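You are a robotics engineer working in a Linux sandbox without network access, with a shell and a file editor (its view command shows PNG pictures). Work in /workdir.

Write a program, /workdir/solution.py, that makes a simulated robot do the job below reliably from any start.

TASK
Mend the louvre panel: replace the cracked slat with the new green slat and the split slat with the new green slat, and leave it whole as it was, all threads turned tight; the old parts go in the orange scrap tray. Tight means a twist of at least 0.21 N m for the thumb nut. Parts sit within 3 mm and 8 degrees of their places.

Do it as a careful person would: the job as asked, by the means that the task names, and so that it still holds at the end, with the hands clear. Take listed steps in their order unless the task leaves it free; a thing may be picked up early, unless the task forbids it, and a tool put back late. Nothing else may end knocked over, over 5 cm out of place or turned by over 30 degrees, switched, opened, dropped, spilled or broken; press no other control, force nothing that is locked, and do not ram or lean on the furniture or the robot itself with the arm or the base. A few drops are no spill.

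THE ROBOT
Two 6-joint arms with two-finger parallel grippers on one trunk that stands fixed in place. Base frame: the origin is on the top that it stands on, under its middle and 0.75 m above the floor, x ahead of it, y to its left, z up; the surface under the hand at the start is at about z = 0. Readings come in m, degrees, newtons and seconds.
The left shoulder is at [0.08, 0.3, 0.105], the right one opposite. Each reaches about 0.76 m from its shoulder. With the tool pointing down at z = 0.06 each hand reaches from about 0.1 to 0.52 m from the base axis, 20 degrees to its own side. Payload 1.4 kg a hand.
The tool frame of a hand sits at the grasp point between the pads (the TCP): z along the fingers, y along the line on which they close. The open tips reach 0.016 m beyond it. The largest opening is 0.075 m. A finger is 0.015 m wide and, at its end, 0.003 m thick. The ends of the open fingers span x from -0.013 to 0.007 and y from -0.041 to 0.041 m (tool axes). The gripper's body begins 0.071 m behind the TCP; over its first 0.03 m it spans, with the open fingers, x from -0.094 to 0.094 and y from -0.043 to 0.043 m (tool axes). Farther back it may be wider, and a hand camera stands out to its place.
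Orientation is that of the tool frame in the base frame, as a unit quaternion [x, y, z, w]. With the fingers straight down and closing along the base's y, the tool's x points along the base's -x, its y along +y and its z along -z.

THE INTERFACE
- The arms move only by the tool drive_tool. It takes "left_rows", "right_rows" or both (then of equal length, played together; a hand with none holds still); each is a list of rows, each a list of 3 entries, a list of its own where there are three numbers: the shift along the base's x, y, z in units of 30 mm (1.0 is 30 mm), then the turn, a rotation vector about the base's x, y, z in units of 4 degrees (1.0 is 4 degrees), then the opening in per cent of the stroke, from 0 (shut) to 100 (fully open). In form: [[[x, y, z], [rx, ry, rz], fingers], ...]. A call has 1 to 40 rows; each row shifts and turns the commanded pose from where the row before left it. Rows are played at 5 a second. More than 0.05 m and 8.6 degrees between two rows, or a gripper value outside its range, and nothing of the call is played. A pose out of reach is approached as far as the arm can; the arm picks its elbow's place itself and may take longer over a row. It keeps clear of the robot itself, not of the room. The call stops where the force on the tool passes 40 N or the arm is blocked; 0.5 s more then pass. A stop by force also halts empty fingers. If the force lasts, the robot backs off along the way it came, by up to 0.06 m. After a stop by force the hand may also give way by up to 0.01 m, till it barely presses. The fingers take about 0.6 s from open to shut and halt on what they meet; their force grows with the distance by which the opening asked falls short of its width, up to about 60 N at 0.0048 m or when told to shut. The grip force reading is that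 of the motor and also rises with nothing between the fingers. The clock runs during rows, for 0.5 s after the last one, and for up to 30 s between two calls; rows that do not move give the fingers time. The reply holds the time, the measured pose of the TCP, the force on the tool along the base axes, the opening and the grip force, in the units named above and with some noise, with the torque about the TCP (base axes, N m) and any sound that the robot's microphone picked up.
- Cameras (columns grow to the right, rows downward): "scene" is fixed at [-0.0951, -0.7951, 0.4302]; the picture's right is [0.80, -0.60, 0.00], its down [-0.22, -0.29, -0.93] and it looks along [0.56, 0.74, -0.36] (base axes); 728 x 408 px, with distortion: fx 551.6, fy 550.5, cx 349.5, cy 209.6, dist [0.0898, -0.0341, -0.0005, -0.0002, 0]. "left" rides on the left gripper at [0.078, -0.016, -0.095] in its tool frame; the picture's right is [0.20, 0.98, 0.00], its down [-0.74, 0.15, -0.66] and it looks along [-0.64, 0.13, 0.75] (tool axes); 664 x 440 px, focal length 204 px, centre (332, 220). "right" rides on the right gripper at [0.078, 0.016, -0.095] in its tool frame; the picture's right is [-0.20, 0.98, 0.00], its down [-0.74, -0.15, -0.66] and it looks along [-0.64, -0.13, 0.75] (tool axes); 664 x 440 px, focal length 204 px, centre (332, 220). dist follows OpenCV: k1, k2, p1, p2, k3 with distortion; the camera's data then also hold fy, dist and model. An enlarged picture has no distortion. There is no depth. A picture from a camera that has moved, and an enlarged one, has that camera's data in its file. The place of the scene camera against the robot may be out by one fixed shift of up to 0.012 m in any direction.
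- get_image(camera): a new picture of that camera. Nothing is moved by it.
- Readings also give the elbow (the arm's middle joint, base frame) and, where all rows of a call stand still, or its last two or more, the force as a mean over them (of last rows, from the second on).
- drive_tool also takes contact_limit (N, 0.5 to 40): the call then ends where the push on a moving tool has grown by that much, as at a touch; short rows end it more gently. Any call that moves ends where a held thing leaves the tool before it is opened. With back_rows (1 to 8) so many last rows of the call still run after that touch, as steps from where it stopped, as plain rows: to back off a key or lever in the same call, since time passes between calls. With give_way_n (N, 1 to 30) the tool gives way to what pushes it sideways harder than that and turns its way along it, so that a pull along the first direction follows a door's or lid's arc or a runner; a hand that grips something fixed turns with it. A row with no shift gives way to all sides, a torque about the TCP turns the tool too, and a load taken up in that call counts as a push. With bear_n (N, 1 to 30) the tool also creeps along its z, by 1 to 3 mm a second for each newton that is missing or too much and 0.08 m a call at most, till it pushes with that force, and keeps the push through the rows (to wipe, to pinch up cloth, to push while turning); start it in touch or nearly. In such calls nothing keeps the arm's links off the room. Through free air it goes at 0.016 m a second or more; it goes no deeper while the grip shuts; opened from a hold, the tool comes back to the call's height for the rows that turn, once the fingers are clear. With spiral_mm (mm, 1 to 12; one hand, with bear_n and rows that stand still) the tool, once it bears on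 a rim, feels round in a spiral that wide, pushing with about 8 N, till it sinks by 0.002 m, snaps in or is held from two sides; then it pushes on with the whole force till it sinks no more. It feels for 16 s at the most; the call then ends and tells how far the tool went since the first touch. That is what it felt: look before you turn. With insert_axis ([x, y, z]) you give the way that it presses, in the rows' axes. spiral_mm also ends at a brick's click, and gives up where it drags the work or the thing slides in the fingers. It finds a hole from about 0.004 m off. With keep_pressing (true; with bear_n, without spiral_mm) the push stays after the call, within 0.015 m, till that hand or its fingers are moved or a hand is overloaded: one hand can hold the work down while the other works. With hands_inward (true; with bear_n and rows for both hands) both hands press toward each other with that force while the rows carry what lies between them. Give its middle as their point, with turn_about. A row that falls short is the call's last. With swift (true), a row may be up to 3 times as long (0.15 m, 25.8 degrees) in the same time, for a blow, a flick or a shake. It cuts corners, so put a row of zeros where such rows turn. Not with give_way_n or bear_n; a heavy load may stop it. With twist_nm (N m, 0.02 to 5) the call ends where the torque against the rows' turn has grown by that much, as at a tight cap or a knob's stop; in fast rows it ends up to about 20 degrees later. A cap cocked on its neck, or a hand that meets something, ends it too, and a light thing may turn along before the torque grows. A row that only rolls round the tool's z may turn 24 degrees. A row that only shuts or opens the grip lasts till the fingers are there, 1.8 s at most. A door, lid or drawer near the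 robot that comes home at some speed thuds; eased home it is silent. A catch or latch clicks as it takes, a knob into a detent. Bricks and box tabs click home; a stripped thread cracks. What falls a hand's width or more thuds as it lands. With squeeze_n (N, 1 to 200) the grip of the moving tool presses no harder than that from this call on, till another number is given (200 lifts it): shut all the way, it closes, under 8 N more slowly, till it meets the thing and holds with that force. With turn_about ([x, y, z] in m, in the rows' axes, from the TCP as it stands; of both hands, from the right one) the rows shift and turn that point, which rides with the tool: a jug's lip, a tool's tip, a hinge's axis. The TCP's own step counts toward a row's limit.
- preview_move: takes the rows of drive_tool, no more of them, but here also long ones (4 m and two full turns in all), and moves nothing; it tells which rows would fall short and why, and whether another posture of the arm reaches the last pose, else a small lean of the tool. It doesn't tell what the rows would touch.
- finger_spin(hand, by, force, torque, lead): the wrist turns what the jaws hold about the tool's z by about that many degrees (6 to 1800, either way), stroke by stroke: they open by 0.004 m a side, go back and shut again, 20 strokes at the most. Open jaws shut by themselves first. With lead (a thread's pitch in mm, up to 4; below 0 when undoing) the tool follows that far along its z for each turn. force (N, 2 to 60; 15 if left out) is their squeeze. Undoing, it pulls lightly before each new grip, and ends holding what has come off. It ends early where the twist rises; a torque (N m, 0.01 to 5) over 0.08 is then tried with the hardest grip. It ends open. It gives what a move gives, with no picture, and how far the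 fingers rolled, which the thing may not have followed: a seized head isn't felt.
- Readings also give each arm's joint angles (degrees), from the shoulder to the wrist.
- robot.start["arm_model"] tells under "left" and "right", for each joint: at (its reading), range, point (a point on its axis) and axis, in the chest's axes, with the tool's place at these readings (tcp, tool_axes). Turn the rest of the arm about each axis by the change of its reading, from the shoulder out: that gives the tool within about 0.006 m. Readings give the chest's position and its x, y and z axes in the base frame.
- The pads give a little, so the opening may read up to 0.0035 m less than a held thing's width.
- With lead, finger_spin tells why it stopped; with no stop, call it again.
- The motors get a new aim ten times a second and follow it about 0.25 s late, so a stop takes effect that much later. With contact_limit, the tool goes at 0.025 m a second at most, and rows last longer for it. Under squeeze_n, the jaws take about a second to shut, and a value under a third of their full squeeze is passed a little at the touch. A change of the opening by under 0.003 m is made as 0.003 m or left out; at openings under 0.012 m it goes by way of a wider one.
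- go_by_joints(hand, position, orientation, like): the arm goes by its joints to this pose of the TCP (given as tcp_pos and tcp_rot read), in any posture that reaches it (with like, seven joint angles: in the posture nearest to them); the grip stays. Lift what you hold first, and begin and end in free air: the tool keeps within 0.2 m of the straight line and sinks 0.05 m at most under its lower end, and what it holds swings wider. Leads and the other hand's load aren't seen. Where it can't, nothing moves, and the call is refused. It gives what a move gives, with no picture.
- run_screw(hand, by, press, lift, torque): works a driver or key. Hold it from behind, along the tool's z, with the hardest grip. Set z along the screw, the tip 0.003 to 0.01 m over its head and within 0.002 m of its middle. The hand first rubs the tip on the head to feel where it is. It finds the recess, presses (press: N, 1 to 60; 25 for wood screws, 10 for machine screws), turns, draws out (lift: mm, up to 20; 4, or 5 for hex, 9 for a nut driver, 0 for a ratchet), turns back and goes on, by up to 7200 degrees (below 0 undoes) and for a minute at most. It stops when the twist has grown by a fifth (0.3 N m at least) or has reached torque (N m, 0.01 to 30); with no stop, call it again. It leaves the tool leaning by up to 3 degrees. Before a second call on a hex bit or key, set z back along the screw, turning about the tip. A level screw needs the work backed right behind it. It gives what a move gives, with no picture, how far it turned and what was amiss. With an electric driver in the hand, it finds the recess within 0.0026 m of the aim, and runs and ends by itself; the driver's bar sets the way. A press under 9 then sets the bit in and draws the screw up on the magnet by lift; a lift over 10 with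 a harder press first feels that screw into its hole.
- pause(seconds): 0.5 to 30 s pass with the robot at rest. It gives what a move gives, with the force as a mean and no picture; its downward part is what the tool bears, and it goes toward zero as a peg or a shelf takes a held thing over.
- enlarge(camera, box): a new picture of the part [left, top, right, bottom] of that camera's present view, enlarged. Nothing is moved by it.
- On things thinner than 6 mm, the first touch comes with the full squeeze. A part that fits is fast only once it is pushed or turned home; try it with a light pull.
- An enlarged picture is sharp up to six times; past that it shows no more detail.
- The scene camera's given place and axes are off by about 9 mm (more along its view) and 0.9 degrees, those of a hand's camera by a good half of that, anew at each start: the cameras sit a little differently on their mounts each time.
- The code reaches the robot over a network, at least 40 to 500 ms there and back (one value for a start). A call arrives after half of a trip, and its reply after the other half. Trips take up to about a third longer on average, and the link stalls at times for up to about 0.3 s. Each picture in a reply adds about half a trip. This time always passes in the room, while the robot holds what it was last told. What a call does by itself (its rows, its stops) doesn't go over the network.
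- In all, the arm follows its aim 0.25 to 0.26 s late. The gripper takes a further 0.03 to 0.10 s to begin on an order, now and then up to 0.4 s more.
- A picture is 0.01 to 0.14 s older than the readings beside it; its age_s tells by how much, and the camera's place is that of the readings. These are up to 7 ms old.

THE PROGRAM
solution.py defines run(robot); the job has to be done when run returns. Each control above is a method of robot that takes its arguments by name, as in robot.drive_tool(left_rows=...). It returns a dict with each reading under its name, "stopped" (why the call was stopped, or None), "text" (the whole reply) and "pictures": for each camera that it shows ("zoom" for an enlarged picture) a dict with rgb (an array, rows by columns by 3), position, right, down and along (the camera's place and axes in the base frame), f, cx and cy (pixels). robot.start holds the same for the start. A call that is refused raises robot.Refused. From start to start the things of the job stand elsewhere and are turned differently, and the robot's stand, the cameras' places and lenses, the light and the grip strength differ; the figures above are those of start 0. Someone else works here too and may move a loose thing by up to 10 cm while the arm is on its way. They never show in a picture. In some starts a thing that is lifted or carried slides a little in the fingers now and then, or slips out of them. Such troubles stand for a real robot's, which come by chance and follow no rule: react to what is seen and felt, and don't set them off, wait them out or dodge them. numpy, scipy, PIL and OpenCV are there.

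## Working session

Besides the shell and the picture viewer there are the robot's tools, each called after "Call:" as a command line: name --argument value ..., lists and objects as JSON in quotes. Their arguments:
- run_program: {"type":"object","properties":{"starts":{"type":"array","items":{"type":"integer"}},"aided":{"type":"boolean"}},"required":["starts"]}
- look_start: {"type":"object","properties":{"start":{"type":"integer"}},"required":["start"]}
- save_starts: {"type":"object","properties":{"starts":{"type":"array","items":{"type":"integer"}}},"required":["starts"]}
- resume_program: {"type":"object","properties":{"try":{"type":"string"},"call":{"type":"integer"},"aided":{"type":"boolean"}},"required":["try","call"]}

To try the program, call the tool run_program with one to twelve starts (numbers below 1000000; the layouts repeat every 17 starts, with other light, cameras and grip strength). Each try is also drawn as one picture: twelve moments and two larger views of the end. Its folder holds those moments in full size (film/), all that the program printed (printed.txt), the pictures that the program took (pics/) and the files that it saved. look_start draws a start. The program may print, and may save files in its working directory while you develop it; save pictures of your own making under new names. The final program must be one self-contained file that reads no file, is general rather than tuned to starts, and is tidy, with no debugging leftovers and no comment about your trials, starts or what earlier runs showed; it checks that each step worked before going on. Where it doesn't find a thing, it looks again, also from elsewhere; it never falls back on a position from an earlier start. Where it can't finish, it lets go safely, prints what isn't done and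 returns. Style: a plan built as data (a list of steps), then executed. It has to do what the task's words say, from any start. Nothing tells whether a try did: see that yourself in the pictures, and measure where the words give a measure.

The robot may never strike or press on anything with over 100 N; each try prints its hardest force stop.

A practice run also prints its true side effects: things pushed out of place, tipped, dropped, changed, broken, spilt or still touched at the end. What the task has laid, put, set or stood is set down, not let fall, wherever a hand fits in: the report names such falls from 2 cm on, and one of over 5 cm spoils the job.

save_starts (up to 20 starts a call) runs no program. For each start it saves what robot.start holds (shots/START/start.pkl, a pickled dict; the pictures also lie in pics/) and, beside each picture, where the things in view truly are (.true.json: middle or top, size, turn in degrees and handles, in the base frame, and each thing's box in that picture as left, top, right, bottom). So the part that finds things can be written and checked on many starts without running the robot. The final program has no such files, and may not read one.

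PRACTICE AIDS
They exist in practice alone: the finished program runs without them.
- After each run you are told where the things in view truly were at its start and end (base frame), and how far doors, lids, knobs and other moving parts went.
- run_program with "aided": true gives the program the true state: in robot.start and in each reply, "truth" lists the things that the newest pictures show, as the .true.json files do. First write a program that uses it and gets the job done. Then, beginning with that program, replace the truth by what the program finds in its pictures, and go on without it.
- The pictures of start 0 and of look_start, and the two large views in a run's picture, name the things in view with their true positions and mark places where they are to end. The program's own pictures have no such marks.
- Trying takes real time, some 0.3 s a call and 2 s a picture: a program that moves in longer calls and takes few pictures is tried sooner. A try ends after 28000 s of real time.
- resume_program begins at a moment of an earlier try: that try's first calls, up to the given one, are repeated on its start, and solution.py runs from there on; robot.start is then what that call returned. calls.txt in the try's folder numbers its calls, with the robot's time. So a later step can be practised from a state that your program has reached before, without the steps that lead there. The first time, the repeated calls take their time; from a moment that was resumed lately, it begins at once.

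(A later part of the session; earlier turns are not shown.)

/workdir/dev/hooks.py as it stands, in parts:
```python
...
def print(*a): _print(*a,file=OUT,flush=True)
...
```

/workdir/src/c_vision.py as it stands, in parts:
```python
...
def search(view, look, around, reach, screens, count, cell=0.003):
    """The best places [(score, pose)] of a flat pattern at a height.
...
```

Call:
run_program --starts '[20,21,22,23,25,26,27,28,29,30,31,33]' --aided true

```text
start 20: the program ran to its end; ended at 1780 s after 1094 calls; force stops 0; side effects: none; picture: runs/016_start20/film.png
truly, at the start (base frame, m): green louvre frame middle [0.358, -0.164, 0.025], turned -92.0 degrees; green slat middle [0.357, -0.064, 0.021], turned -92.0 degrees; green slat middle [0.322, 0.238, 0.03], turned -94.0 degrees; green slat middle [0.354, -0.144, 0.021], turned -92.0 degrees; green slat middle [0.352, -0.183, 0.021], turned -92.0 degrees; green slat middle [0.318, 0.176, 0.03], turned -94.0 degrees; green slat middle [0.349, -0.263, 0.021], turned -92.0 degrees; cover strip middle [0.263, -0.16, 0.032], turned -92.0 degrees; cover strip middle [0.443, -0.167, 0.032], turned -92.0 degrees; thumb nut middle [0.263, -0.16, 0.044], turned -92.0 degrees; thumb nut middle [0.443, -0.167, 0.044], turned -92.0 degrees; cracked slat middle [0.355, -0.104, 0.021], turned -92.0 degrees; split slat middle [0.35, -0.223, 0.021], turned -92.0 degrees; orange scrap tray top [0.32, 0.37, 0.004], turned -90.0 degrees; orange scrap tray middle [0.32, 0.37, 0.015], turned -90.0 degrees; slat rest middle [0.32, 0.207, 0.012], turned -94.0 degrees
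truly, at the end (base frame, m): green louvre frame middle [0.376, -0.106, 0.025], turned -128.0 degrees; green slat middle [0.432, -0.023, 0.021], turned -128.0 degrees; green slat middle [0.334, -0.149, 0.021], turned -128.0 degrees; green slat middle [0.383, -0.086, 0.021], turned -128.0 degrees; green slat middle [0.358, -0.118, 0.021], turned -128.0 degrees; green slat middle [0.408, -0.054, 0.021], turned -128.0 degrees; green slat middle [0.31, -0.181, 0.021], turned -128.0 degrees; cover strip middle [0.301, -0.047, 0.032], turned -128.0 degrees; cover strip middle [0.443, -0.158, 0.032], turned -128.0 degrees; thumb nut middle [0.301, -0.047, 0.044], turned 34.0 degrees; thumb nut middle [0.442, -0.158, 0.044], turned 23.0 degrees; cracked slat middle [0.327, 0.403, 0.012], turned -90.0 degrees; split slat middle [0.325, 0.345, 0.012], turned -90.0 degrees; orange scrap tray top [0.32, 0.374, 0.004], turned -90.0 degrees; orange scrap tray middle [0.32, 0.374, 0.015], turned -90.0 degrees; slat rest middle [0.32, 0.207, 0.012], turned -94.0 degrees
truly, parts that move: mosquito heater switch turns from -7 (shut) to 7 (open) degrees: -7 at the start, -7 to -7 on the way, -7 at the end; desk fan vanes turns from 0 (shut) to 180 (open) degrees: 0 at the start, 0 to 0 on the way, 0 at the end
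SLIPPED put on the near nut the fingers did not get hold of a nut
SLIPPED put on the near nut the fingers did not get hold of a nut
SLIPPED put on the near nut the fingers did not get hold of a nut

start 21: the program ran to its end; ended at 1454 s after 954 calls; force stops 0; side effects: none; picture: runs/016_start21/film.png
truly, at the start (base frame, m): green louvre frame middle [0.349, -0.173, 0.025], turned -91.0 degrees; green slat middle [0.345, -0.073, 0.021], turned -91.0 degrees; green slat middle [0.34, 0.208, 0.03], turned -92.0 degrees; green slat middle [0.344, -0.153, 0.021], turned -91.0 degrees; green slat middle [0.343, -0.193, 0.021], turned -91.0 degrees; green slat middle [0.338, 0.146, 0.03], turned -92.0 degrees; green slat middle [0.342, -0.273, 0.021], turned -91.0 degrees; cover strip middle [0.253, -0.172, 0.032], turned -91.0 degrees; cover strip middle [0.433, -0.175, 0.032], turned -91.0 degrees; thumb nut middle [0.253, -0.172, 0.044], turned -91.0 degrees; thumb nut middle [0.433, -0.175, 0.044], turned -91.0 degrees; cracked slat middle [0.344, -0.113, 0.021], turned -91.0 degrees; split slat middle [0.343, -0.233, 0.021], turned -91.0 degrees; orange scrap tray top [0.328, 0.368, 0.004], turned -89.0 degrees; orange scrap tray middle [0.328, 0.368, 0.015], turned -89.0 degrees; slat rest middle [0.339, 0.177, 0.012], turned -92.0 degrees
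truly, at the end (base frame, m): green louvre frame middle [0.357, -0.143, 0.025], turned -110.0 degrees; green slat middle [0.385, -0.047, 0.021], turned -110.0 degrees; green slat middle [0.331, -0.198, 0.021], turned -110.0 degrees; green slat middle [0.358, -0.122, 0.021], turned -110.0 degrees; green slat middle [0.345, -0.16, 0.021], turned -110.0 degrees; green slat middle [0.373, -0.085, 0.021], turned -110.0 degrees; green slat middle [0.318, -0.236, 0.021], turned -110.0 degrees; cover strip middle [0.267, -0.112, 0.032], turned -110.0 degrees; cover strip middle [0.437, -0.172, 0.032], turned -110.0 degrees; thumb nut middle [0.267, -0.111, 0.044], turned 48.0 degrees; thumb nut middle [0.437, -0.172, 0.044], turned 45.0 degrees; cracked slat middle [0.33, 0.402, 0.012], turned -89.0 degrees; split slat middle [0.333, 0.339, 0.012], turned -89.0 degrees; orange scrap tray top [0.328, 0.368, 0.004], turned -89.0 degrees; orange scrap tray middle [0.328, 0.368, 0.015], turned -89.0 degrees; desk fan speed dial middle [0.467, 0.553, 0.047], turned to 0.0 degrees (shut 0.0, open 120.0)
truly, parts that move: mosquito heater switch turns from -7 (shut) to 7 (open) degrees: -7 at the start, -7 to -7 on the way, -7 at the end; desk fan speed dial turns from 0 (shut) to 120 (open) degrees: 0 at the start, 0 to 0 on the way, 0 at the end

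start 22: the program ran to its end; ended at 1466 s after 921 calls; force stops 0; side effects: none; picture: runs/016_start22/film.png
truly, at the start (base frame, m): green louvre frame middle [0.33, -0.169, 0.025], turned -99.0 degrees; green slat middle [0.341, -0.07, 0.021], turned -99.0 degrees; green slat middle [0.33, 0.225, 0.03], turned -91.0 degrees; green slat middle [0.328, -0.149, 0.021], turned -99.0 degrees; green slat middle [0.321, -0.188, 0.021], turned -99.0 degrees; green slat middle [0.329, 0.163, 0.03], turned -91.0 degrees; green slat middle [0.308, -0.267, 0.021], turned -99.0 degrees; cover strip middle [0.236, -0.154, 0.032], turned -99.0 degrees; cover strip middle [0.413, -0.183, 0.032], turned -99.0 degrees; thumb nut middle [0.236, -0.154, 0.044], turned -99.0 degrees; thumb nut middle [0.413, -0.183, 0.044], turned -99.0 degrees; cracked slat middle [0.334, -0.109, 0.021], turned -99.0 degrees; split slat middle [0.315, -0.228, 0.021], turned -99.0 degrees; orange scrap tray top [0.333, 0.362, 0.004], turned -88.0 degrees; orange scrap tray middle [0.333, 0.362, 0.015], turned -88.0 degrees; slat rest middle [0.33, 0.194, 0.012], turned -91.0 degrees
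truly, at the end (base frame, m): green louvre frame middle [0.33, -0.169, 0.025], turned -101.0 degrees; green slat middle [0.342, -0.069, 0.021], turned -101.0 degrees; green slat middle [0.314, -0.227, 0.021], turned -101.0 degrees; green slat middle [0.328, -0.148, 0.021], turned -101.0 degrees; green slat middle [0.32, -0.187, 0.021], turned -101.0 degrees; green slat middle [0.336, -0.109, 0.021], turned -101.0 degrees; green slat middle [0.306, -0.266, 0.021], turned -101.0 degrees; cover strip middle [0.236, -0.151, 0.032], turned -101.0 degrees; cover strip middle [0.413, -0.184, 0.032], turned -101.0 degrees; thumb nut middle [0.236, -0.151, 0.044], turned 59.0 degrees; thumb nut middle [0.413, -0.184, 0.044], turned 59.0 degrees; cracked slat middle [0.338, 0.389, 0.012], turned -88.0 degrees; split slat middle [0.339, 0.331, 0.012], turned -88.0 degrees; orange scrap tray top [0.333, 0.361, 0.004], turned -88.0 degrees; orange scrap tray middle [0.333, 0.361, 0.015], turned -88.0 degrees; desk fan speed dial middle [0.467, 0.553, 0.047], turned to 0.0 degrees (shut 0.0, open 120.0)
truly, parts that move: mosquito heater switch turns from -7 (shut) to 7 (open) degrees: -7 at the start, -7 to -7 on the way, -7 at the end; desk fan vanes turns from 0 (shut) to 180 (open) degrees: 0 at the start, 0 to 0 on the way, 0 at the end; desk fan speed dial turns from 0 (shut) to 120 (open) degrees: 0 at the start, 0 to 0 on the way, 0 at the end

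start 23: the program ran to its end; ended at 1499 s after 986 calls; force stops 0; side effects: none; picture: runs/016_start23/film.png
truly, at the start (base frame, m): green louvre frame middle [0.338, -0.181, 0.025], turned -96.0 degrees; green slat middle [0.343, -0.081, 0.021], turned -96.0 degrees; green slat middle [0.335, 0.213, 0.03], turned -80.0 degrees; green slat middle [0.335, -0.16, 0.021], turned -96.0 degrees; green slat middle [0.331, -0.2, 0.021], turned -96.0 degrees; green slat middle [0.346, 0.152, 0.03], turned -80.0 degrees; green slat middle [0.322, -0.28, 0.021], turned -96.0 degrees; cover strip middle [0.243, -0.171, 0.032], turned -96.0 degrees; cover strip middle [0.422, -0.189, 0.032], turned -96.0 degrees; thumb nut middle [0.243, -0.171, 0.044], turned -96.0 degrees; thumb nut middle [0.422, -0.189, 0.044], turned -96.0 degrees; cracked slat middle [0.339, -0.12, 0.021], turned -96.0 degrees; split slat middle [0.326, -0.24, 0.021], turned -96.0 degrees; orange scrap tray top [0.313, 0.358, 0.004], turned -91.0 degrees; orange scrap tray middle [0.313, 0.358, 0.015], turned -91.0 degrees; slat rest middle [0.34, 0.182, 0.012], turned -80.0 degrees
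truly, at the end (base frame, m): green louvre frame middle [0.338, -0.15, 0.025], turned -116.0 degrees; green slat middle [0.377, -0.058, 0.021], turned -116.0 degrees; green slat middle [0.307, -0.201, 0.021], turned -116.0 degrees; green slat middle [0.342, -0.129, 0.021], turned -116.0 degrees; green slat middle [0.324, -0.165, 0.021], turned -116.0 degrees; green slat middle [0.36, -0.094, 0.021], turned -116.0 degrees; green slat middle [0.289, -0.237, 0.021], turned -116.0 degrees; cover strip middle [0.252, -0.108, 0.032], turned -116.0 degrees; cover strip middle [0.414, -0.187, 0.032], turned -116.0 degrees; thumb nut middle [0.252, -0.108, 0.044], turned 43.0 degrees; thumb nut middle [0.414, -0.187, 0.044], turned 34.0 degrees; cracked slat middle [0.318, 0.39, 0.012], turned -92.0 degrees; split slat middle [0.318, 0.33, 0.012], turned -91.0 degrees; orange scrap tray top [0.313, 0.36, 0.004], turned -91.0 degrees; orange scrap tray middle [0.313, 0.36, 0.015], turned -91.0 degrees; desk fan speed dial middle [0.467, 0.553, 0.047], turned to 0.0 degrees (shut 0.0, open 120.0)
truly, parts that move: mosquito heater switch turns from -7 (shut) to 7 (open) degrees: -7 at the start, -7 to -7 on the way, -7 at the end; desk fan speed dial turns from 0 (shut) to 120 (open) degrees: 0 at the start, 0 to 0 on the way, 0 at the end

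start 25: the program ran to its end; ended at 1670 s after 953 calls; force stops 0; side effects: none; picture: runs/016_start25/film.png
truly, at the start (base frame, m): green louvre frame middle [0.337, -0.188, 0.025], turned -92.0 degrees; green slat middle [0.335, -0.087, 0.021], turned -92.0 degrees; green slat middle [0.335, 0.232, 0.03], turned -88.0 degrees; green slat middle [0.332, -0.167, 0.021], turned -92.0 degrees; green slat middle [0.331, -0.207, 0.021], turned -92.0 degrees; green slat middle [0.337, 0.17, 0.03], turned -88.0 degrees; green slat middle [0.327, -0.287, 0.021], turned -92.0 degrees; cover strip middle [0.242, -0.184, 0.032], turned -92.0 degrees; cover strip middle [0.421, -0.191, 0.032], turned -92.0 degrees; thumb nut middle [0.242, -0.184, 0.044], turned -92.0 degrees; thumb nut middle [0.421, -0.191, 0.044], turned -92.0 degrees; cracked slat middle [0.334, -0.127, 0.021], turned -92.0 degrees; split slat middle [0.329, -0.247, 0.021], turned -92.0 degrees; orange scrap tray top [0.32, 0.37, 0.004], turned -90.0 degrees; orange scrap tray middle [0.32, 0.37, 0.015], turned -90.0 degrees; slat rest middle [0.336, 0.201, 0.012], turned -88.0 degrees
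truly, at the end (base frame, m): green louvre frame middle [0.338, -0.186, 0.025], turned -93.0 degrees; green slat middle [0.338, -0.086, 0.021], turned -93.0 degrees; green slat middle [0.329, -0.246, 0.021], turned -93.0 degrees; green slat middle [0.333, -0.166, 0.021], turned -93.0 degrees; green slat middle [0.331, -0.206, 0.021], turned -93.0 degrees; green slat middle [0.336, -0.126, 0.021], turned -93.0 degrees; green slat middle [0.327, -0.286, 0.021], turned -93.0 degrees; cover strip middle [0.243, -0.182, 0.032], turned -93.0 degrees; cover strip middle [0.423, -0.191, 0.032], turned -93.0 degrees; thumb nut middle [0.243, -0.181, 0.044], turned 63.0 degrees; thumb nut middle [0.423, -0.191, 0.044], turned 61.0 degrees; cracked slat middle [0.322, 0.406, 0.012], turned -90.0 degrees; split slat middle [0.324, 0.346, 0.012], turned -90.0 degrees; orange scrap tray top [0.319, 0.373, 0.004], turned -90.0 degrees; orange scrap tray middle [0.319, 0.373, 0.015], turned -90.0 degrees; slat rest middle [0.336, 0.201, 0.012], turned -88.0 degrees
truly, parts that move: mosquito heater switch turns from -7 (shut) to 7 (open) degrees: -7 at the start, -7 to -7 on the way, -7 at the end; desk fan speed dial turns from 0 (shut) to 120 (open) degrees: 0 at the start, 0 to 0 on the way, 0 at the end

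start 26: the program ran to its end; ended at 1572 s after 928 calls; force stops 0; side effects: none; picture: runs/016_start26/film.png
truly, at the start (base frame, m): green louvre frame middle [0.359, -0.177, 0.025], turned -80.0 degrees; green slat middle [0.337, -0.079, 0.021], turned -80.0 degrees; green slat middle [0.318, 0.214, 0.03], turned -85.0 degrees; green slat middle [0.35, -0.158, 0.021], turned -80.0 degrees; green slat middle [0.357, -0.198, 0.021], turned -80.0 degrees; green slat middle [0.323, 0.152, 0.03], turned -85.0 degrees; green slat middle [0.37, -0.277, 0.021], turned -80.0 degrees; cover strip middle [0.264, -0.193, 0.032], turned -80.0 degrees; cover strip middle [0.442, -0.163, 0.032], turned -80.0 degrees; thumb nut middle [0.264, -0.193, 0.044], turned -80.0 degrees; thumb nut middle [0.442, -0.163, 0.044], turned -80.0 degrees; cracked slat middle [0.343, -0.119, 0.021], turned -80.0 degrees; split slat middle [0.363, -0.237, 0.021], turned -80.0 degrees; orange scrap tray top [0.322, 0.362, 0.004], turned -86.0 degrees; orange scrap tray middle [0.322, 0.362, 0.015], turned -86.0 degrees; slat rest middle [0.321, 0.183, 0.012], turned -85.0 degrees
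truly, at the end (base frame, m): green louvre frame middle [0.358, -0.177, 0.025], turned -81.0 degrees; green slat middle [0.338, -0.079, 0.021], turned -81.0 degrees; green slat middle [0.361, -0.237, 0.021], turned -82.0 degrees; green slat middle [0.349, -0.158, 0.021], turned -82.0 degrees; green slat middle [0.355, -0.197, 0.021], turned -81.0 degrees; green slat middle [0.343, -0.118, 0.021], turned -81.0 degrees; green slat middle [0.367, -0.276, 0.021], turned -81.0 degrees; cover strip middle [0.264, -0.192, 0.032], turned -81.0 degrees; cover strip middle [0.442, -0.165, 0.032], turned -81.0 degrees; thumb nut middle [0.264, -0.191, 0.044], turned 71.0 degrees; thumb nut middle [0.442, -0.164, 0.044], turned 33.0 degrees; cracked slat middle [0.324, 0.396, 0.012], turned -86.0 degrees; split slat middle [0.324, 0.336, 0.012], turned -86.0 degrees; orange scrap tray top [0.322, 0.363, 0.004], turned -86.0 degrees; orange scrap tray middle [0.322, 0.363, 0.015], turned -86.0 degrees; desk fan speed dial middle [0.467, 0.553, 0.047], turned to 0.0 degrees (shut 0.0, open 120.0)
truly, parts that move: mosquito heater switch turns from -7 (shut) to 7 (open) degrees: -7 at the start, -7 to -7 on the way, -7 at the end; desk fan speed dial turns from 0 (shut) to 120 (open) degrees: 0 at the start, 0 to 0 on the way, 0 at the end

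start 27: the program ran to its end; ended at 1348 s after 860 calls; force stops 0; side effects: none; picture: runs/016_start27/film.png
truly, at the start (base frame, m): green louvre frame middle [0.295, -0.168, 0.025], turned -104.0 degrees; green slat middle [0.314, -0.07, 0.021], turned -104.0 degrees; green slat middle [0.264, 0.23, 0.03], turned -83.0 degrees; green slat middle [0.295, -0.147, 0.021], turned -104.0 degrees; green slat middle [0.285, -0.186, 0.021], turned -104.0 degrees; green slat middle [0.272, 0.168, 0.03], turned -83.0 degrees; green slat middle [0.266, -0.264, 0.021], turned -104.0 degrees; cover strip middle [0.203, -0.145, 0.032], turned -104.0 degrees; cover strip middle [0.377, -0.189, 0.032], turned -104.0 degrees; thumb nut middle [0.203, -0.145, 0.044], turned -104.0 degrees; thumb nut middle [0.377, -0.189, 0.044], turned -104.0 degrees; cracked slat middle [0.304, -0.109, 0.021], turned -104.0 degrees; split slat middle [0.275, -0.225, 0.021], turned -104.0 degrees; orange scrap tray top [0.27, 0.37, 0.004], turned -90.0 degrees; louvre leaflet middle [0.57, -0.285, 0.133], turned -90.0 degrees; orange scrap tray middle [0.27, 0.37, 0.015], turned -90.0 degrees
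truly, at the end (base frame, m): green louvre frame middle [0.29, -0.168, 0.025], turned -105.0 degrees; green slat middle [0.311, -0.071, 0.021], turned -105.0 degrees; green slat middle [0.271, -0.225, 0.021], turned -105.0 degrees; green slat middle [0.291, -0.148, 0.021], turned -105.0 degrees; green slat middle [0.281, -0.187, 0.021], turned -105.0 degrees; green slat middle [0.3, -0.109, 0.021], turned -105.0 degrees; green slat middle [0.261, -0.264, 0.021], turned -105.0 degrees; cover strip middle [0.198, -0.144, 0.032], turned -105.0 degrees; cover strip middle [0.373, -0.19, 0.032], turned -105.0 degrees; thumb nut middle [0.198, -0.145, 0.044], turned 56.0 degrees; thumb nut middle [0.372, -0.19, 0.044], turned 50.0 degrees; cracked slat middle [0.273, 0.402, 0.012], turned -90.0 degrees; split slat middle [0.273, 0.343, 0.012], turned -90.0 degrees; orange scrap tray top [0.27, 0.371, 0.004], turned -90.0 degrees; orange scrap tray middle [0.27, 0.371, 0.015], turned -90.0 degrees; desk fan speed dial middle [0.417, 0.553, 0.047], turned to 0.0 degrees (shut 0.0, open 120.0)
truly, parts that move: mosquito heater switch turns from -7 (shut) to 7 (open) degrees: -7 at the start, -7 to -7 on the way, -7 at the end; desk fan speed dial turns from 0 (shut) to 120 (open) degrees: 0 at the start, 0 to 0 on the way, 0 at the end

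start 28: the program ran to its end; ended at 1551 s after 943 calls; force stops 0; side effects: none; picture: runs/016_start28/film.png
truly, at the start (base frame, m): green louvre frame middle [0.357, -0.17, 0.025], turned -97.0 degrees; green slat middle [0.364, -0.071, 0.021], turned -97.0 degrees; green slat middle [0.346, 0.207, 0.03], turned -93.0 degrees; green slat middle [0.354, -0.15, 0.021], turned -97.0 degrees; green slat middle [0.35, -0.19, 0.021], turned -97.0 degrees; green slat middle [0.343, 0.146, 0.03], turned -93.0 degrees; green slat middle [0.34, -0.269, 0.021], turned -97.0 degrees; cover strip middle [0.263, -0.159, 0.032], turned -97.0 degrees; cover strip middle [0.441, -0.181, 0.032], turned -97.0 degrees; thumb nut middle [0.263, -0.159, 0.044], turned -97.0 degrees; thumb nut middle [0.441, -0.181, 0.044], turned -97.0 degrees; cracked slat middle [0.359, -0.11, 0.021], turned -97.0 degrees; split slat middle [0.345, -0.229, 0.021], turned -97.0 degrees; orange scrap tray top [0.323, 0.36, 0.004], turned -86.0 degrees; orange scrap tray middle [0.323, 0.36, 0.015], turned -86.0 degrees; slat rest middle [0.344, 0.177, 0.012], turned -93.0 degrees
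truly, at the end (base frame, m): green louvre frame middle [0.361, -0.167, 0.025], turned -98.0 degrees; green slat middle [0.369, -0.067, 0.021], turned -98.0 degrees; green slat middle [0.347, -0.226, 0.021], turned -98.0 degrees; green slat middle [0.358, -0.146, 0.021], turned -98.0 degrees; green slat middle [0.352, -0.186, 0.021], turned -98.0 degrees; green slat middle [0.364, -0.107, 0.021], turned -98.0 degrees; green slat middle [0.341, -0.265, 0.021], turned -98.0 degrees; cover strip middle [0.266, -0.154, 0.032], turned -98.0 degrees; cover strip middle [0.445, -0.179, 0.032], turned -98.0 degrees; thumb nut middle [0.266, -0.154, 0.044], turned 59.0 degrees; thumb nut middle [0.445, -0.179, 0.044], turned 63.0 degrees; cracked slat middle [0.328, 0.395, 0.012], turned -85.0 degrees; split slat middle [0.33, 0.335, 0.012], turned -86.0 degrees; orange scrap tray top [0.323, 0.364, 0.004], turned -85.0 degrees; orange scrap tray middle [0.323, 0.364, 0.015], turned -85.0 degrees; desk fan speed dial middle [0.467, 0.553, 0.047], turned to 0.0 degrees (shut 0.0, open 120.0)
truly, parts that move: mosquito heater switch turns from -7 (shut) to 7 (open) degrees: -7 at the start, -7 to -7 on the way, -7 at the end; desk fan speed dial turns from 0 (shut) to 120 (open) degrees: 0 at the start, 0 to 0 on the way, 0 at the end; desk fan vanes turns from 0 (shut) to 180 (open) degrees: 0 at the start, 0 to 0 on the way, 0 at the end

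start 29: the program ran to its end; ended at 837 s after 497 calls; force stops 0; side effects: sh slat is still touched; picture: runs/016_start29/film.png
truly, at the start (base frame, m): green louvre frame middle [0.328, -0.19, 0.025], turned -92.0 degrees; green slat middle [0.326, -0.09, 0.021], turned -92.0 degrees; green slat middle [0.32, 0.225, 0.03], turned -97.0 degrees; green slat middle [0.323, -0.17, 0.021], turned -92.0 degrees; green slat middle [0.321, -0.21, 0.021], turned -92.0 degrees; green slat middle [0.312, 0.164, 0.03], turned -97.0 degrees; green slat middle [0.318, -0.29, 0.021], turned -92.0 degrees; cover strip middle [0.232, -0.186, 0.032], turned -92.0 degrees; cover strip middle [0.412, -0.194, 0.032], turned -92.0 degrees; thumb nut middle [0.232, -0.186, 0.044], turned -92.0 degrees; thumb nut middle [0.412, -0.194, 0.044], turned -92.0 degrees; cracked slat middle [0.325, -0.13, 0.021], turned -92.0 degrees; split slat middle [0.319, -0.25, 0.021], turned -92.0 degrees; orange scrap tray top [0.32, 0.37, 0.004], turned -90.0 degrees; orange scrap tray middle [0.32, 0.37, 0.015], turned -90.0 degrees; slat rest middle [0.316, 0.194, 0.012], turned -97.0 degrees
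truly, at the end (base frame, m): green louvre frame middle [0.325, -0.194, 0.025], turned -92.0 degrees; green slat middle [0.322, -0.093, 0.021], turned -92.0 degrees; green slat middle [0.32, 0.225, 0.03], turned -97.0 degrees; green slat middle [0.32, -0.174, 0.021], turned -92.0 degrees; green slat middle [0.319, -0.214, 0.021], turned -92.0 degrees; green slat middle [0.318, -0.134, 0.045], turned -92.0 degrees; green slat middle [0.316, -0.293, 0.021], turned -92.0 degrees; cover strip middle [0.25, -0.447, 0.005], turned -180.0 degrees; cover strip middle [0.257, -0.379, 0.005], turned -180.0 degrees; thumb nut middle [0.174, -0.208, 0.007], turned 86.0 degrees; thumb nut middle [0.441, -0.395, 0.007], turned 85.0 degrees; cracked slat middle [0.323, 0.403, 0.012], turned -90.0 degrees; split slat middle [0.318, -0.253, 0.021], turned -92.0 degrees; orange scrap tray top [0.32, 0.37, 0.004], turned -90.0 degrees; orange scrap tray middle [0.32, 0.37, 0.015], turned -90.0 degrees; mosquito heater switch middle [0.56, -0.01, 0.025], turned to -7.0 degrees (shut -7.0, open 7.0)
truly, parts that move: mosquito heater switch turns from -7 (shut) to 7 (open) degrees: -7 at the start, -7 to -7 on the way, -7 at the end; desk fan speed dial turns from 0 (shut) to 120 (open) degrees: 0 at the start, 0 to 0 on the way, 0 at the end
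FAILED put a new slat in its place a slat does not go into its seat

start 30: the program ran to its end; ended at 1454 s after 938 calls; force stops 0; side effects: none; picture: runs/016_start30/film.png
truly, at the start (base frame, m): green louvre frame middle [0.306, -0.168, 0.025], turned -103.0 degrees; green slat middle [0.324, -0.07, 0.021], turned -103.0 degrees; green slat middle [0.269, 0.233, 0.03], turned -96.0 degrees; green slat middle [0.306, -0.148, 0.021], turned -103.0 degrees; green slat middle [0.296, -0.187, 0.021], turned -103.0 degrees; green slat middle [0.262, 0.171, 0.03], turned -96.0 degrees; green slat middle [0.278, -0.264, 0.021], turned -103.0 degrees; cover strip middle [0.213, -0.146, 0.032], turned -103.0 degrees; cover strip middle [0.389, -0.188, 0.032], turned -103.0 degrees; thumb nut middle [0.213, -0.146, 0.044], turned -103.0 degrees; thumb nut middle [0.389, -0.188, 0.044], turned -103.0 degrees; cracked slat middle [0.315, -0.109, 0.021], turned -103.0 degrees; split slat middle [0.287, -0.225, 0.021], turned -103.0 degrees; louvre leaflet middle [0.57, -0.285, 0.133], turned -90.0 degrees; orange scrap tray middle [0.27, 0.37, 0.015], turned -90.0 degrees; slat rest middle [0.265, 0.202, 0.012], turned -96.0 degrees
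truly, at the end (base frame, m): green louvre frame middle [0.314, -0.13, 0.025], turned -127.0 degrees; green slat middle [0.369, -0.047, 0.021], turned -127.0 degrees; green slat middle [0.273, -0.175, 0.021], turned -127.0 degrees; green slat middle [0.321, -0.111, 0.021], turned -127.0 degrees; green slat middle [0.297, -0.143, 0.021], turned -127.0 degrees; green slat middle [0.345, -0.079, 0.021], turned -127.0 degrees; green slat middle [0.249, -0.207, 0.021], turned -127.0 degrees; cover strip middle [0.237, -0.073, 0.032], turned -127.0 degrees; cover strip middle [0.382, -0.181, 0.032], turned -127.0 degrees; thumb nut middle [0.237, -0.073, 0.044], turned 34.0 degrees; thumb nut middle [0.381, -0.181, 0.044], turned 30.0 degrees; cracked slat middle [0.271, 0.398, 0.012], turned -89.0 degrees; split slat middle [0.271, 0.34, 0.012], turned -90.0 degrees; orange scrap tray top [0.27, 0.371, 0.004], turned -90.0 degrees; orange scrap tray middle [0.27, 0.371, 0.015], turned -90.0 degrees; desk fan speed dial middle [0.417, 0.553, 0.047], turned to 0.0 degrees (shut 0.0, open 120.0)
truly, parts that move: desk fan speed dial turns from 0 (shut) to 120 (open) degrees: 0 at the start, 0 to 0 on the way, 0 at the end; mosquito heater switch turns from -7 (shut) to 7 (open) degrees: -7 at the start, -7 to -7 on the way, -7 at the end; desk fan vanes turns from 0 (shut) to 180 (open) degrees: 0 at the start, 0 to 0 on the way, 0 at the end

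start 31: the program ran to its end; ended at 1428 s after 889 calls; force stops 0; side effects: none; picture: runs/016_start31/film.png
truly, at the start (base frame, m): green louvre frame middle [0.362, -0.183, 0.025], turned -84.0 degrees; green slat middle [0.346, -0.084, 0.021], turned -84.0 degrees; green slat middle [0.32, 0.211, 0.03], turned -78.0 degrees; green slat middle [0.354, -0.163, 0.021], turned -84.0 degrees; green slat middle [0.359, -0.203, 0.021], turned -84.0 degrees; green slat middle [0.333, 0.151, 0.03], turned -78.0 degrees; green slat middle [0.367, -0.283, 0.021], turned -84.0 degrees; cover strip middle [0.267, -0.193, 0.032], turned -84.0 degrees; cover strip middle [0.446, -0.174, 0.032], turned -84.0 degrees; thumb nut middle [0.267, -0.193, 0.044], turned -84.0 degrees; thumb nut middle [0.446, -0.174, 0.044], turned -84.0 degrees; cracked slat middle [0.35, -0.124, 0.021], turned -84.0 degrees; split slat middle [0.363, -0.243, 0.021], turned -84.0 degrees; orange scrap tray top [0.32, 0.37, 0.004], turned -90.0 degrees; orange scrap tray middle [0.32, 0.37, 0.015], turned -90.0 degrees; slat rest middle [0.327, 0.181, 0.012], turned -78.0 degrees
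truly, at the end (base frame, m): green louvre frame middle [0.364, -0.181, 0.025], turned -86.0 degrees; green slat middle [0.352, -0.082, 0.021], turned -86.0 degrees; green slat middle [0.362, -0.241, 0.021], turned -86.0 degrees; green slat middle [0.357, -0.161, 0.021], turned -86.0 degrees; green slat middle [0.36, -0.201, 0.021], turned -86.0 degrees; green slat middle [0.353, -0.122, 0.021], turned -86.0 degrees; green slat middle [0.366, -0.281, 0.021], turned -86.0 degrees; cover strip middle [0.268, -0.188, 0.032], turned -86.0 degrees; cover strip middle [0.448, -0.175, 0.032], turned -86.0 degrees; thumb nut middle [0.268, -0.188, 0.044], turned 72.0 degrees; thumb nut middle [0.448, -0.175, 0.044], turned 73.0 degrees; cracked slat middle [0.324, 0.408, 0.012], turned -90.0 degrees; split slat middle [0.325, 0.346, 0.012], turned -90.0 degrees; orange scrap tray top [0.319, 0.374, 0.004], turned -90.0 degrees; orange scrap tray middle [0.319, 0.374, 0.015], turned -90.0 degrees; desk fan speed dial middle [0.467, 0.553, 0.047], turned to 0.0 degrees (shut 0.0, open 120.0)
truly, parts that move: mosquito heater switch turns from -7 (shut) to 7 (open) degrees: -7 at the start, -7 to -7 on the way, -7 at the end; desk fan speed dial turns from 0 (shut) to 120 (open) degrees: 0 at the start, 0 to 0 on the way, 0 at the end

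start 33: the program ran to its end; ended at 1590 s after 997 calls; force stops 0; side effects: none; picture: runs/016_start33/film.png
truly, at the start (base frame, m): green louvre frame middle [0.339, -0.185, 0.025], turned -95.0 degrees; green slat middle [0.343, -0.085, 0.021], turned -95.0 degrees; green slat middle [0.313, 0.2, 0.03], turned -91.0 degrees; green slat middle [0.336, -0.165, 0.021], turned -95.0 degrees; green slat middle [0.332, -0.205, 0.021], turned -95.0 degrees; green slat middle [0.311, 0.138, 0.03], turned -91.0 degrees; green slat middle [0.325, -0.284, 0.021], turned -95.0 degrees; cover strip middle [0.244, -0.177, 0.032], turned -95.0 degrees; cover strip middle [0.424, -0.193, 0.032], turned -95.0 degrees; thumb nut middle [0.244, -0.177, 0.044], turned -95.0 degrees; thumb nut middle [0.424, -0.193, 0.044], turned -95.0 degrees; cracked slat middle [0.339, -0.125, 0.021], turned -95.0 degrees; split slat middle [0.329, -0.244, 0.021], turned -95.0 degrees; orange scrap tray top [0.331, 0.352, 0.004], turned -90.0 degrees; orange scrap tray middle [0.331, 0.352, 0.015], turned -90.0 degrees; slat rest middle [0.312, 0.169, 0.012], turned -91.0 degrees
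truly, at the end (base frame, m): green louvre frame middle [0.349, -0.149, 0.025], turned -125.0 degrees; green slat middle [0.403, -0.064, 0.021], turned -125.0 degrees; green slat middle [0.311, -0.195, 0.021], turned -125.0 degrees; green slat middle [0.356, -0.129, 0.021], turned -125.0 degrees; green slat middle [0.334, -0.162, 0.021], turned -125.0 degrees; green slat middle [0.38, -0.097, 0.021], turned -125.0 degrees; green slat middle [0.289, -0.228, 0.021], turned -125.0 degrees; cover strip middle [0.271, -0.095, 0.032], turned -125.0 degrees; cover strip middle [0.419, -0.198, 0.032], turned -125.0 degrees; thumb nut middle [0.271, -0.095, 0.044], turned 33.0 degrees; thumb nut middle [0.419, -0.197, 0.044], turned 23.0 degrees; cracked slat middle [0.335, 0.387, 0.012], turned -91.0 degrees; split slat middle [0.334, 0.324, 0.012], turned -91.0 degrees; orange scrap tray top [0.33, 0.355, 0.004], turned -90.0 degrees; orange scrap tray middle [0.33, 0.355, 0.015], turned -90.0 degrees; slat rest middle [0.312, 0.169, 0.012], turned -91.0 degrees
truly, parts that move: mosquito heater switch turns from -7 (shut) to 7 (open) degrees: -7 at the start, -7 to -7 on the way, -7 at the end; desk fan speed dial turns from 0 (shut) to 120 (open) degrees: 0 at the start, 0 to 0 on the way, 0 at the end
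```

```bash
cd /workdir; cat > dev/tight.py <<'E'
import re,sys,glob,numpy as np
for f in sorted(glob.glob(f'runs/{sys.argv[1]}_start*/out.txt')):
    cur=None
    for l in open(f):
        if l.startswith('==='):
            if cur: print(f[5:-8],name,' '.join(cur))
            cur=[] ; name=l.split(':')[0][-12:]
        m=re.match(r'DEV tighten (\S+) \[(.*?)\] \[(.*?)\] (\[.*?\]) (\[\(.*\]|\[\])$',l.strip())
        if m:
            T=[float(x) for x in m.group(3).split()]
            fr=re.search(r'\], (-?[\d.]+),',m.group(4))
            cur.append('%.0f:%d(%s)'%(float(m.group(1)),T[2]*100,fr.group(1)[:-2] if fr else '?'))
E
python3 dev/tight.py 016 | sed -E 's/\(-?[0-9]+\) ([-0-9]+:[-0-9]+\(-?[0-9]+\))/ \1/g' | cut -c1-420; grep -h "=== end" runs/016_start*/out.txt
```

```text
016_start20  the far nut 126:10 125:12(-91) 123:22 121:16(-91) 119:18 118:15(-91) 116:24 114:25(-91) 112:28 110:28(-92) 108:35 106:20(-95) 104:25 102:30(-98) 100:24 98:28(-101) 96:23 95:35(-103) 92:23 90:30(-107) 88:25 86:23(-111) 84:28 82:22(-114) 80:27 134:17(-118) 133:28 131:22(-121) 129:25 128:27(-123) 126:30 124:33(-126) 122:28 120:39(-128)
016_start20 the near nut 67:10 65:11(-128) 63:14 62:13(-128) 60:21 58:22(-128) 56:27 55:28(-128) 53:40(-128)
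016_start21  the far nut 128:10 126:16(-90) 124:14 122:21(-90) 120:15 118:20(-91) 117:19 115:25(-91) 113:27 111:31(-92) 109:28 107:33(-94) 105:32 103:28(-97) 101:26 99:32(-100) 97:33 95:31(-103) 93:27 91:26(-106) 90:37 88:38(-109)
016_start21 the near nut 124:12 123:9(-110) 121:21 119:23(-110) 118:21 116:20(-110) 114:27 112:28(-110) 110:31 108:37(-110)
016_start22  the far nut 128:14 126:18(-99) 124:19 122:24(-99) 120:24 118:24(-99) 116:25 115:28(-99) 113:28 111:33(-100) 109:35(-100)
016_start22 the near nut 127:10 126:17(-101) 124:14 122:16(-101) 121:19 119:25(-101) 117:28 115:28(-101) 114:32 112:38(-101)
016_start23  the far nut 125:10 123:14(-95) 121:19 119:13(-95) 117:17 116:25(-95) 114:24 112:24(-95) 110:28 108:32(-96) 106:28 104:28(-98) 102:28 100:28(-101) 98:27 96:24(-104) 94:32 93:31(-106) 90:28 88:27(-110) 86:27 84:24(-114) 82:35 80:36(-116)
016_start23 the near nut 127:4 125:11(-116) 123:10 122:16(-116) 120:16 118:19(-116) 116:20 114:25(-116) 113:36 111:32(-116)
016_start25  the far nut 123:12 121:12(-91) 119:17 117:17(-91) 115:16 113:20(-91) 112:20 110:22(-91) 108:23 106:34(-92) 105:35(-92)
016_start25 the near nut 128:5 126:9(-92) 124:14 122:17(-92) 120:12 119:23(-92) 117:19 115:20(-92) 113:26 111:28(-93) 110:34 108:31(-93) 106:39(-93)
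016_start26  the far nut 117:7 115:11(-80) 114:17 112:16(-80) 110:20 107:18(-80) 106:27 104:26(-80) 102:26 100:33(-80) 99:32 97:34(-80) 95:37(-81)
016_start26 the near nut 120:12 118:13(-81) 116:16 115:17(-81) 113:17 112:23(-81) 110:28 108:31(-81) 106:28 104:32(-81) 102:37(-81)
016_start27  the far nut 122:10 120:11(-104) 118:13 117:18(-104) 115:13 113:21(-104) 111:22 109:25(-104) 108:26 105:28(-104) 104:32 102:39(-104)
016_start27 the near nut 130:6 129:7(-104) 127:11 125:17(-104) 123:19 121:18(-104) 120:24 118:31(-104) 116:28 114:35(-105) 112:43(-105)
016_start28  the far nut 128:11 126:12(-96) 124:18 122:15(-96) 120:17 119:23(-96) 116:23 115:22(-96) 113:37 111:37(-97)
016_start28 the near nut 125:10 124:13(-98) 121:16 120:18(-98) 118:21 117:21(-98) 115:30 113:26(-98) 111:30 109:31(-98) 108:38(-98)
016_start30  the far nut -44:8 -46:8(-102) -48:10 -50:13(-102) -52:21 133:5(-102) 132:13 130:19(-102) 128:22 126:25(-102) 124:17 122:22(-102) 121:25 119:28(-102) 117:28 115:27(-102) 113:30 111:17(-105) 108:28 107:22(-108) 105:25 103:32(-111) 101:27 99:28(-115) 97:28 95:28(-118) 93:31 91:28(-121) 89:35 87:32(-123)
016_start30 the near nut 60:9 59:13(-126) 57:12 55:16(-127) 53:17 51:21(-127) 50:25 48:23(-127) 46:30 44:31(-127) 42:40(-127)
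016_start31  the far nut 127:4 126:13(-84) 124:16 122:17(-84) 120:19 118:19(-84) 116:24 114:28(-84) 113:31 111:34(-84) 109:36(-85)
016_start31 the near nut 126:7 124:14(-85) 122:15 120:19(-85) 119:17 117:20(-85) 115:22 113:25(-85) 111:28 110:31(-86) 108:36(-86)
016_start33  the far nut 121:8 120:17(-95) 118:14 116:17(-95) 115:21 113:19(-95) 111:27 109:28(-95) 107:27 104:17(-98) 103:22 101:22(-100) 99:32 97:24(-102) 96:27 93:20(-105) 92:30 89:31(-108) 87:25 86:30(-111) 83:24 81:24(-115) 79:26 78:32(-117) 75:30 134:12(-122) 133:35 132:32(-124)
016_start33 the near nut 127:9 126:15(-124) 124:14 122:22(-124) 120:21 119:22(-124) 117:25 115:28(-124) 114:32 112:20(-125) 110:35 108:40(-125)
=== end: call 1094, clock 1780, real 3178
=== end: call 954, clock 1454, real 2757
=== end: call 921, clock 1466, real 2668
=== end: call 986, clock 1499, real 2814
=== end: call 953, clock 1670, real 2844
=== end: call 928, clock 1572, real 2817
=== end: call 860, clock 1348, real 2436
=== end: call 943, clock 1551, real 2783
=== end: call 938, clock 1454, real 2710
=== end: call 889, clock 1428, real 2583
=== end: call 997, clock 1590, real 2976
```

```bash
cd /workdir && sed -n '/=== step 10/,$p' runs/016_start29/out.txt | cut -c1-170 | head -60; sed -n '/=== step 18/,/=== step 19/p' runs/016_start20/out.txt | cut -c1-200 | head -30; grep -c "leant" runs/016*/out.txt | tr '\n' ' '
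```

```text
=== step 10 put a new slat in its place: call 379, clock 631, real 950
   fit [383] 3 [335.5 165.5 30.0 | 0.22 0.73 -6.54] moved [0.0 3.6 1.8 | 0.68 0.25 0.72] 0.33
   fit [386] 3 [322.6 164.2 30.0 | 1.09 0.02 -7.23] moved [-0.3 -0.8 0.0 | 1.08 0.10 0.77] 0.13
   fit [386] 3 [299.0 167.1 30.9 | 0.96 -0.22 -7.28] moved [6.0 -0.0 0.9 | 0.97 -0.15 0.72] 0.07
   fit [386] 3 [306.7 232.2 30.0 | -0.90 -0.16 -7.21] moved [-1.5 1.0 0.0 | -0.89 -0.22 0.79] 0.01
   fit [388] 3 [324.2 165.8 30.3 | 1.06 -0.25 -6.93] moved [1.0 1.0 0.3 | 1.07 -0.18 1.07] 0.12
   fit [388] 3 [297.6 168.6 31.1 | 0.84 -0.37 -6.48] moved [4.5 1.3 1.1 | 0.87 -0.31 1.52] 0.10
   fit [388] 3 [348.3 163.0 29.4 | 1.61 -0.46 -7.06] moved [-4.8 0.4 -0.6 | 1.64 -0.34 0.94] 0.37
   fit [391] 3 [346.5 164.5 28.9 | 0.47 -0.21 -7.32] moved [-2.0 1.2 -0.6 | -1.16 0.17 -0.26] 0.23
   fit [394] 3 [344.8 165.3 29.1 | -0.08 -0.30 -7.18] moved [-1.8 0.7 0.2 | -0.54 -0.12 0.14] 0.18
DEV gripped [0.0 -0.2 -0.0 | 0.01 0.07 -0.06] 0.005
   fit [407] 3 [297.9 -24.4 106.8 | 2.09 168.03 61.47] moved [0.1 -0.1 -8.8 | -0.05 0.18 -0.21] 0.09
DEV in hand [0.0 -0.0 -0.0 | -0.00 0.07 -0.00] -> [0.1 -0.1 -8.8 | -0.05 0.26 -0.21] 0.09
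   fit [410] 41 [340.2 -199.6 -1.1 | 0.04 0.08 -1.74] moved [0.7 -0.9 -1.1 | 0.04 0.08 -0.18] 0.72
   fit [412] 3 [321.3 -157.1 84.7 | 1.55 168.58 61.65] moved [5.2 -0.1 -8.9 | -0.02 0.48 -0.16] 0.54
DEV in hand [0.0 -0.0 -0.0 | -0.00 0.07 -0.00] -> [5.2 -0.1 -8.9 | -0.02 0.55 -0.16] 0.54
   fit [414] 41 [340.2 -198.6 -1.1 | 0.06 0.17 -1.55] moved [-0.1 1.0 -1.1 | 0.05 0.17 0.19] 0.77
DEV seat [0.3 0.2 28.4 | 0.26 0.03 -0.02] [-0.4 -0.2  1. ] [-0.01  0.01 -0.03]
DEV seat [-1.2 1.5 23.6 | 0.54 0.65 -0.40] [-1.5 -0.5  3.5] [0.07 0.19 0.02]
DEV seat [-1.2 2.3 23.4 | 0.91 0.58 -0.53] [0.5 0.2 3.8] [0.01 0.18 0.01]
DEV seat [-1.5 3.8 22.5 | 1.57 0.99 -0.61] [ 0.3 -0.8  4.2] [0.06 0.18 0.  ]
DEV seat [-1.4 4.6 22.9 | 1.79 0.58 -0.51] [-0.2 -0.1  4.8] [0.01 0.21 0.  ]
DEV seat [-1.9 5.1 22.1 | 2.18 0.84 -0.52] [-0.4  0.5  4.5] [0.05 0.25 0.04]
DEV seat [-1.9 5.1 22.1 | 2.18 0.84 -0.52] [-0.4  0.5  4.5] [0.05 0.25 0.04]
   fit [432] 41 [340.1 -198.6 -1.2 | 0.05 0.09 -1.54] moved [-0.1 -0.1 -1.2 | 0.04 0.09 0.01] 0.76
   fit [434] 3 [331.0 -146.7 69.4 | 2.53 168.38 60.02] moved [1.4 0.0 -0.4 | -0.03 -0.09 -0.14] 0.70
DEV in hand [5.2 -0.1 -8.9 | -0.02 0.55 -0.16] -> [6.6 0.0 -9.3 | -0.03 0.46 -0.14] 0.70
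   fit [436] 41 [340.3 -198.8 -1.2 | 0.02 0.17 -1.61] moved [0.2 -0.1 -1.2 | 0.02 0.17 -0.07] 0.77
DEV seat [0.5 0.7 27.1 | 0.08 -0.09 -0.18] [-0.7  0.1 -0.6] [ 0.02  0.01 -0.01]
DEV seat [-0.8 1.0 24.5 | 0.47 0.53 -0.19] [1.1 0.2 2.6] [-0.01  0.13  0.  ]
DEV seat [-2.3 2.5 23.5 | 1.08 0.75 -0.08] [ 0.2 -0.2  4.2] [0.   0.17 0.02]
DEV seat [-3.0 3.9 23.2 | 1.61 1.11 -0.42] [ 1.1 -0.4  3.5] [0.02 0.13 0.02]
DEV seat [-2.8 4.7 22.5 | 2.08 1.21 -0.36] [ 0.7 -0.2  3.9] [0.05 0.2  0.  ]
DEV seat [-3.3 5.4 21.6 | 2.23 1.66 -0.56] [ 0.4 -0.1  3. ] [0.06 0.21 0.  ]
DEV seat [-3.3 5.4 21.6 | 2.23 1.66 -0.56] [ 0.4 -0.1  3. ] [0.06 0.21 0.  ]
   fit [454] 41 [340.3 -198.5 -1.0 | 0.02 0.17 -1.64] moved [-0.0 0.3 -1.0 | 0.01 0.17 -0.02] 0.76
   fit [456] 3 [334.4 -146.1 68.2 | 2.46 168.26 60.03] moved [1.5 0.0 -0.0 | -0.02 0.22 -0.14] 0.65
DEV in hand [6.6 0.0 -9.3 | -0.03 0.46 -0.14] -> [8.1 0.0 -9.4 | -0.02 0.68 -0.14] 0.65
   fit [459] 41 [340.1 -199.0 -1.1 | 0.02 0.19 -1.64] moved [-0.2 -0.5 -1.1 | 0.02 0.19 -0.01] 0.76
DEV seat [0.9 0.7 27.8 | 0.32 -0.09 0.06] [ 0.6  0.7 -0.1] [ 0.02  0.   -0.02]
DEV seat [-1.3 1.2 24.1 | 0.58 0.43 -0.35] [ 1.  -0.5  4.3] [0.04 0.19 0.  ]
DEV seat [-1.1 1.5 23.6 | 0.73 0.79 -0.33] [-0.1 -0.3  3.5] [0.01 0.24 0.04]
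DEV seat [-1.4 3.9 22.5 | 1.70 0.79 -0.30] [-0.2 -0.4  3.9] [ 0.05  0.23 -0.01]
DEV seat [-1.6 5.7 22.0 | 2.08 0.96 -0.47] [ 0.1 -0.1  4.7] [0.13 0.28 0.01]
DEV seat [-2.3 5.9 21.2 | 2.68 1.29 -0.32] [ 1.2 -1.3  5.3] [ 0.11  0.26 -0.03]
DEV seat [-2.3 5.9 21.2 | 2.68 1.29 -0.32] [ 1.2 -1.3  5.3] [ 0.11  0.26 -0.03]
   fit [478] 41 [340.0 -198.7 -1.2 | 0.04 0.16 -1.63] moved [-0.1 0.3 -1.2 | 0.04 0.16 0.01] 0.75
   fit [480] 3 [333.8 -146.9 67.5 | 1.47 168.40 59.94] moved [1.7 0.1 0.0 | -0.01 0.46 -0.15] 0.55
DEV in hand [8.1 0.0 -9.4 | -0.02 0.68 -0.14] -> [9.7 0.0 -9.4 | -0.01 1.14 -0.15] 0.55
   fit [483] 41 [340.4 -199.2 -1.3 | 0.04 0.16 -1.73] moved [0.4 -0.5 -1.3 | 0.04 0.16 -0.10] 0.71
DEV seat [1.0 0.5 28.3 | 0.17 -0.20 0.13] [-2.4  0.8 -0.1] [-0.03  0.02 -0.02]
DEV seat [-1.1 2.1 25.0 | 0.65 0.29 0.09] [-0.4 -0.4  1.6] [0.02 0.13 0.02]
DEV seat [-1.6 1.8 24.4 | 0.68 0.60 -0.04] [-0.2 -0.7  3. ] [0.02 0.13 0.02]
DEV seat [-2.0 2.4 23.9 | 1.30 0.67 -0.24] [ 0.9 -1.1  3.1] [0.01 0.14 0.03]
DEV seat [-3.1 3.3 22.8 | 1.56 1.32 -0.34] [ 0.  -0.2  2.5] [0.03 0.18 0.01]
DEV seat [-2.8 4.3 22.4 | 2.03 1.42 -0.29] [ 0.6 -0.3  2.7] [0.06 0.24 0.05]
DEV seat [-2.8 4.3 22.4 | 2.03 1.42 -0.29] [ 0.6 -0.3  2.7] [0.06 0.24 0.05]
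FAILED a slat does not go into its seat
=== step 18 put on the near nut: call 917, clock 1457, real 2498
   fit [922] 3 [192.7 -111.8 2.4 | -0.19 -0.11 -1.83] moved [0.3 -0.6 1.5 | -0.19 -0.11 -0.01] 0.76
   fit [927] 3 [193.4 -112.3 1.6 | -0.20 -0.26 -1.83] moved [0.8 -0.5 -0.8 | -0.19 -0.27 -0.01] 0.78
SLIPPED the fingers did not get hold of a nut
   fit [939] 3 [192.8 -112.3 3.1 | -0.31 -0.29 -1.84] moved [-0.6 -0.0 1.5 | -0.31 -0.30 -0.00] 0.82
   fit [944] 3 [193.3 -111.9 1.7 | -0.09 -0.31 -1.84] moved [0.5 0.4 -1.5 | -0.08 -0.31 -0.01] 0.82
SLIPPED the fingers did not get hold of a nut
   fit [956] 3 [192.8 -111.9 2.6 | -0.24 -0.25 -1.85] moved [-0.5 -0.1 1.0 | -0.23 -0.25 -0.01] 0.58
   fit [961] 3 [193.4 -111.9 2.0 | -0.10 -0.26 -1.86] moved [0.6 0.0 -0.6 | -0.10 -0.26 -0.01] 1.00
SLIPPED the fingers did not get hold of a nut
   fit [974] 3 [193.6 -112.0 2.7 | -0.07 -0.22 -1.86] moved [0.2 -0.1 0.7 | -0.07 -0.22 -0.01] 0.75
   fit [977] 3 [193.0 -111.6 2.0 | -0.03 -0.16 -1.87] moved [-0.6 0.5 -0.7 | -0.03 -0.16 -0.00] 0.72
DEV gripped [0.4 -0.9 -1.5 | 0.38 -0.36 -0.06] 0.0266
   fit [989] 3 [192.1 -114.3 34.9 | 125.59 -127.32 0.57] moved [-0.1 -0.0 0.4 | 0.04 -0.09 0.02] 0.85
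DEV in hand [0.4 0.0 -1.5 | 0.00 -0.36 0.00] -> [0.3 -0.0 -1.1 | 0.04 -0.45 0.02] 0.85
   fit [994] 55 [347.0 -161.2 1.9 | -0.18 -0.52 1.12] moved [-1.9 0.7 1.9 | -0.17 -0.53 2.04] 0.04
   fit [997] 55 [365.4 -104.1 -0.3 | 0.07 -0.27 -37.00] moved [2.5 -0.9 -0.3 | 0.15 -0.23 -1.00] 0.57
   fit [1000] 55 [363.5 -101.9 1.1 | 0.30 -0.18 -36.64] moved [-2.8 0.6 1.1 | 0.34 -0.08 0.36] 0.73
   fit [1002] 3 [295.0 -49.2 80.1 | 80.22 -160.66 0.31] moved [-0.2 -0.0 0.3 | 0.03 -0.06 0.03] 0.47
DEV in hand [0.3 -0.0 -1.1 | 0.04 -0.45 0.02] -> [0.1 -0.0 -0.8 | 0.03 -0.51 0.03] 0.47
   fit [1005] 55 [362.9 -101.8 1.3 | 0.31 -0.21 -36.65] moved [-0.5 -0.3 1.3 | 0.35 -0.10 -0.01] 0.69
DEV seat [0.1 0.5 13.1 | -0.10 -0.00 0.03] [ 0.3  0.7 -1. ] [ 0.07  0.03 -0.01]
DEV seat [0.5 0.6 5.7 | 0.31 0.05 0.02] [1.2 2.  5. ] [-0.07  0.09  0.03]
DEV seat [0.5 0.6 5.7 | 0.31 0.05 0.02] [1.2 2.  5. ] [-0.07  0.09  0.03]
=== step 19 tighten the near nut: call 1017, clock 1575, real 2655
runs/016_start20/out.txt:0 runs/016_start21/out.txt:0 runs/016_start22/out.txt:0 runs/016_start23/out.txt:0 runs/016_start25/out.txt:0 runs/016_start26/out.txt:0 runs/016_start27/out.txt:0 runs/016_start28/out.txt:0 runs/016_start29/out.txt:0 runs/016_start30/out.txt:0 runs/016_start31/out.txt:0 runs/016_start33/out.txt:0 
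```

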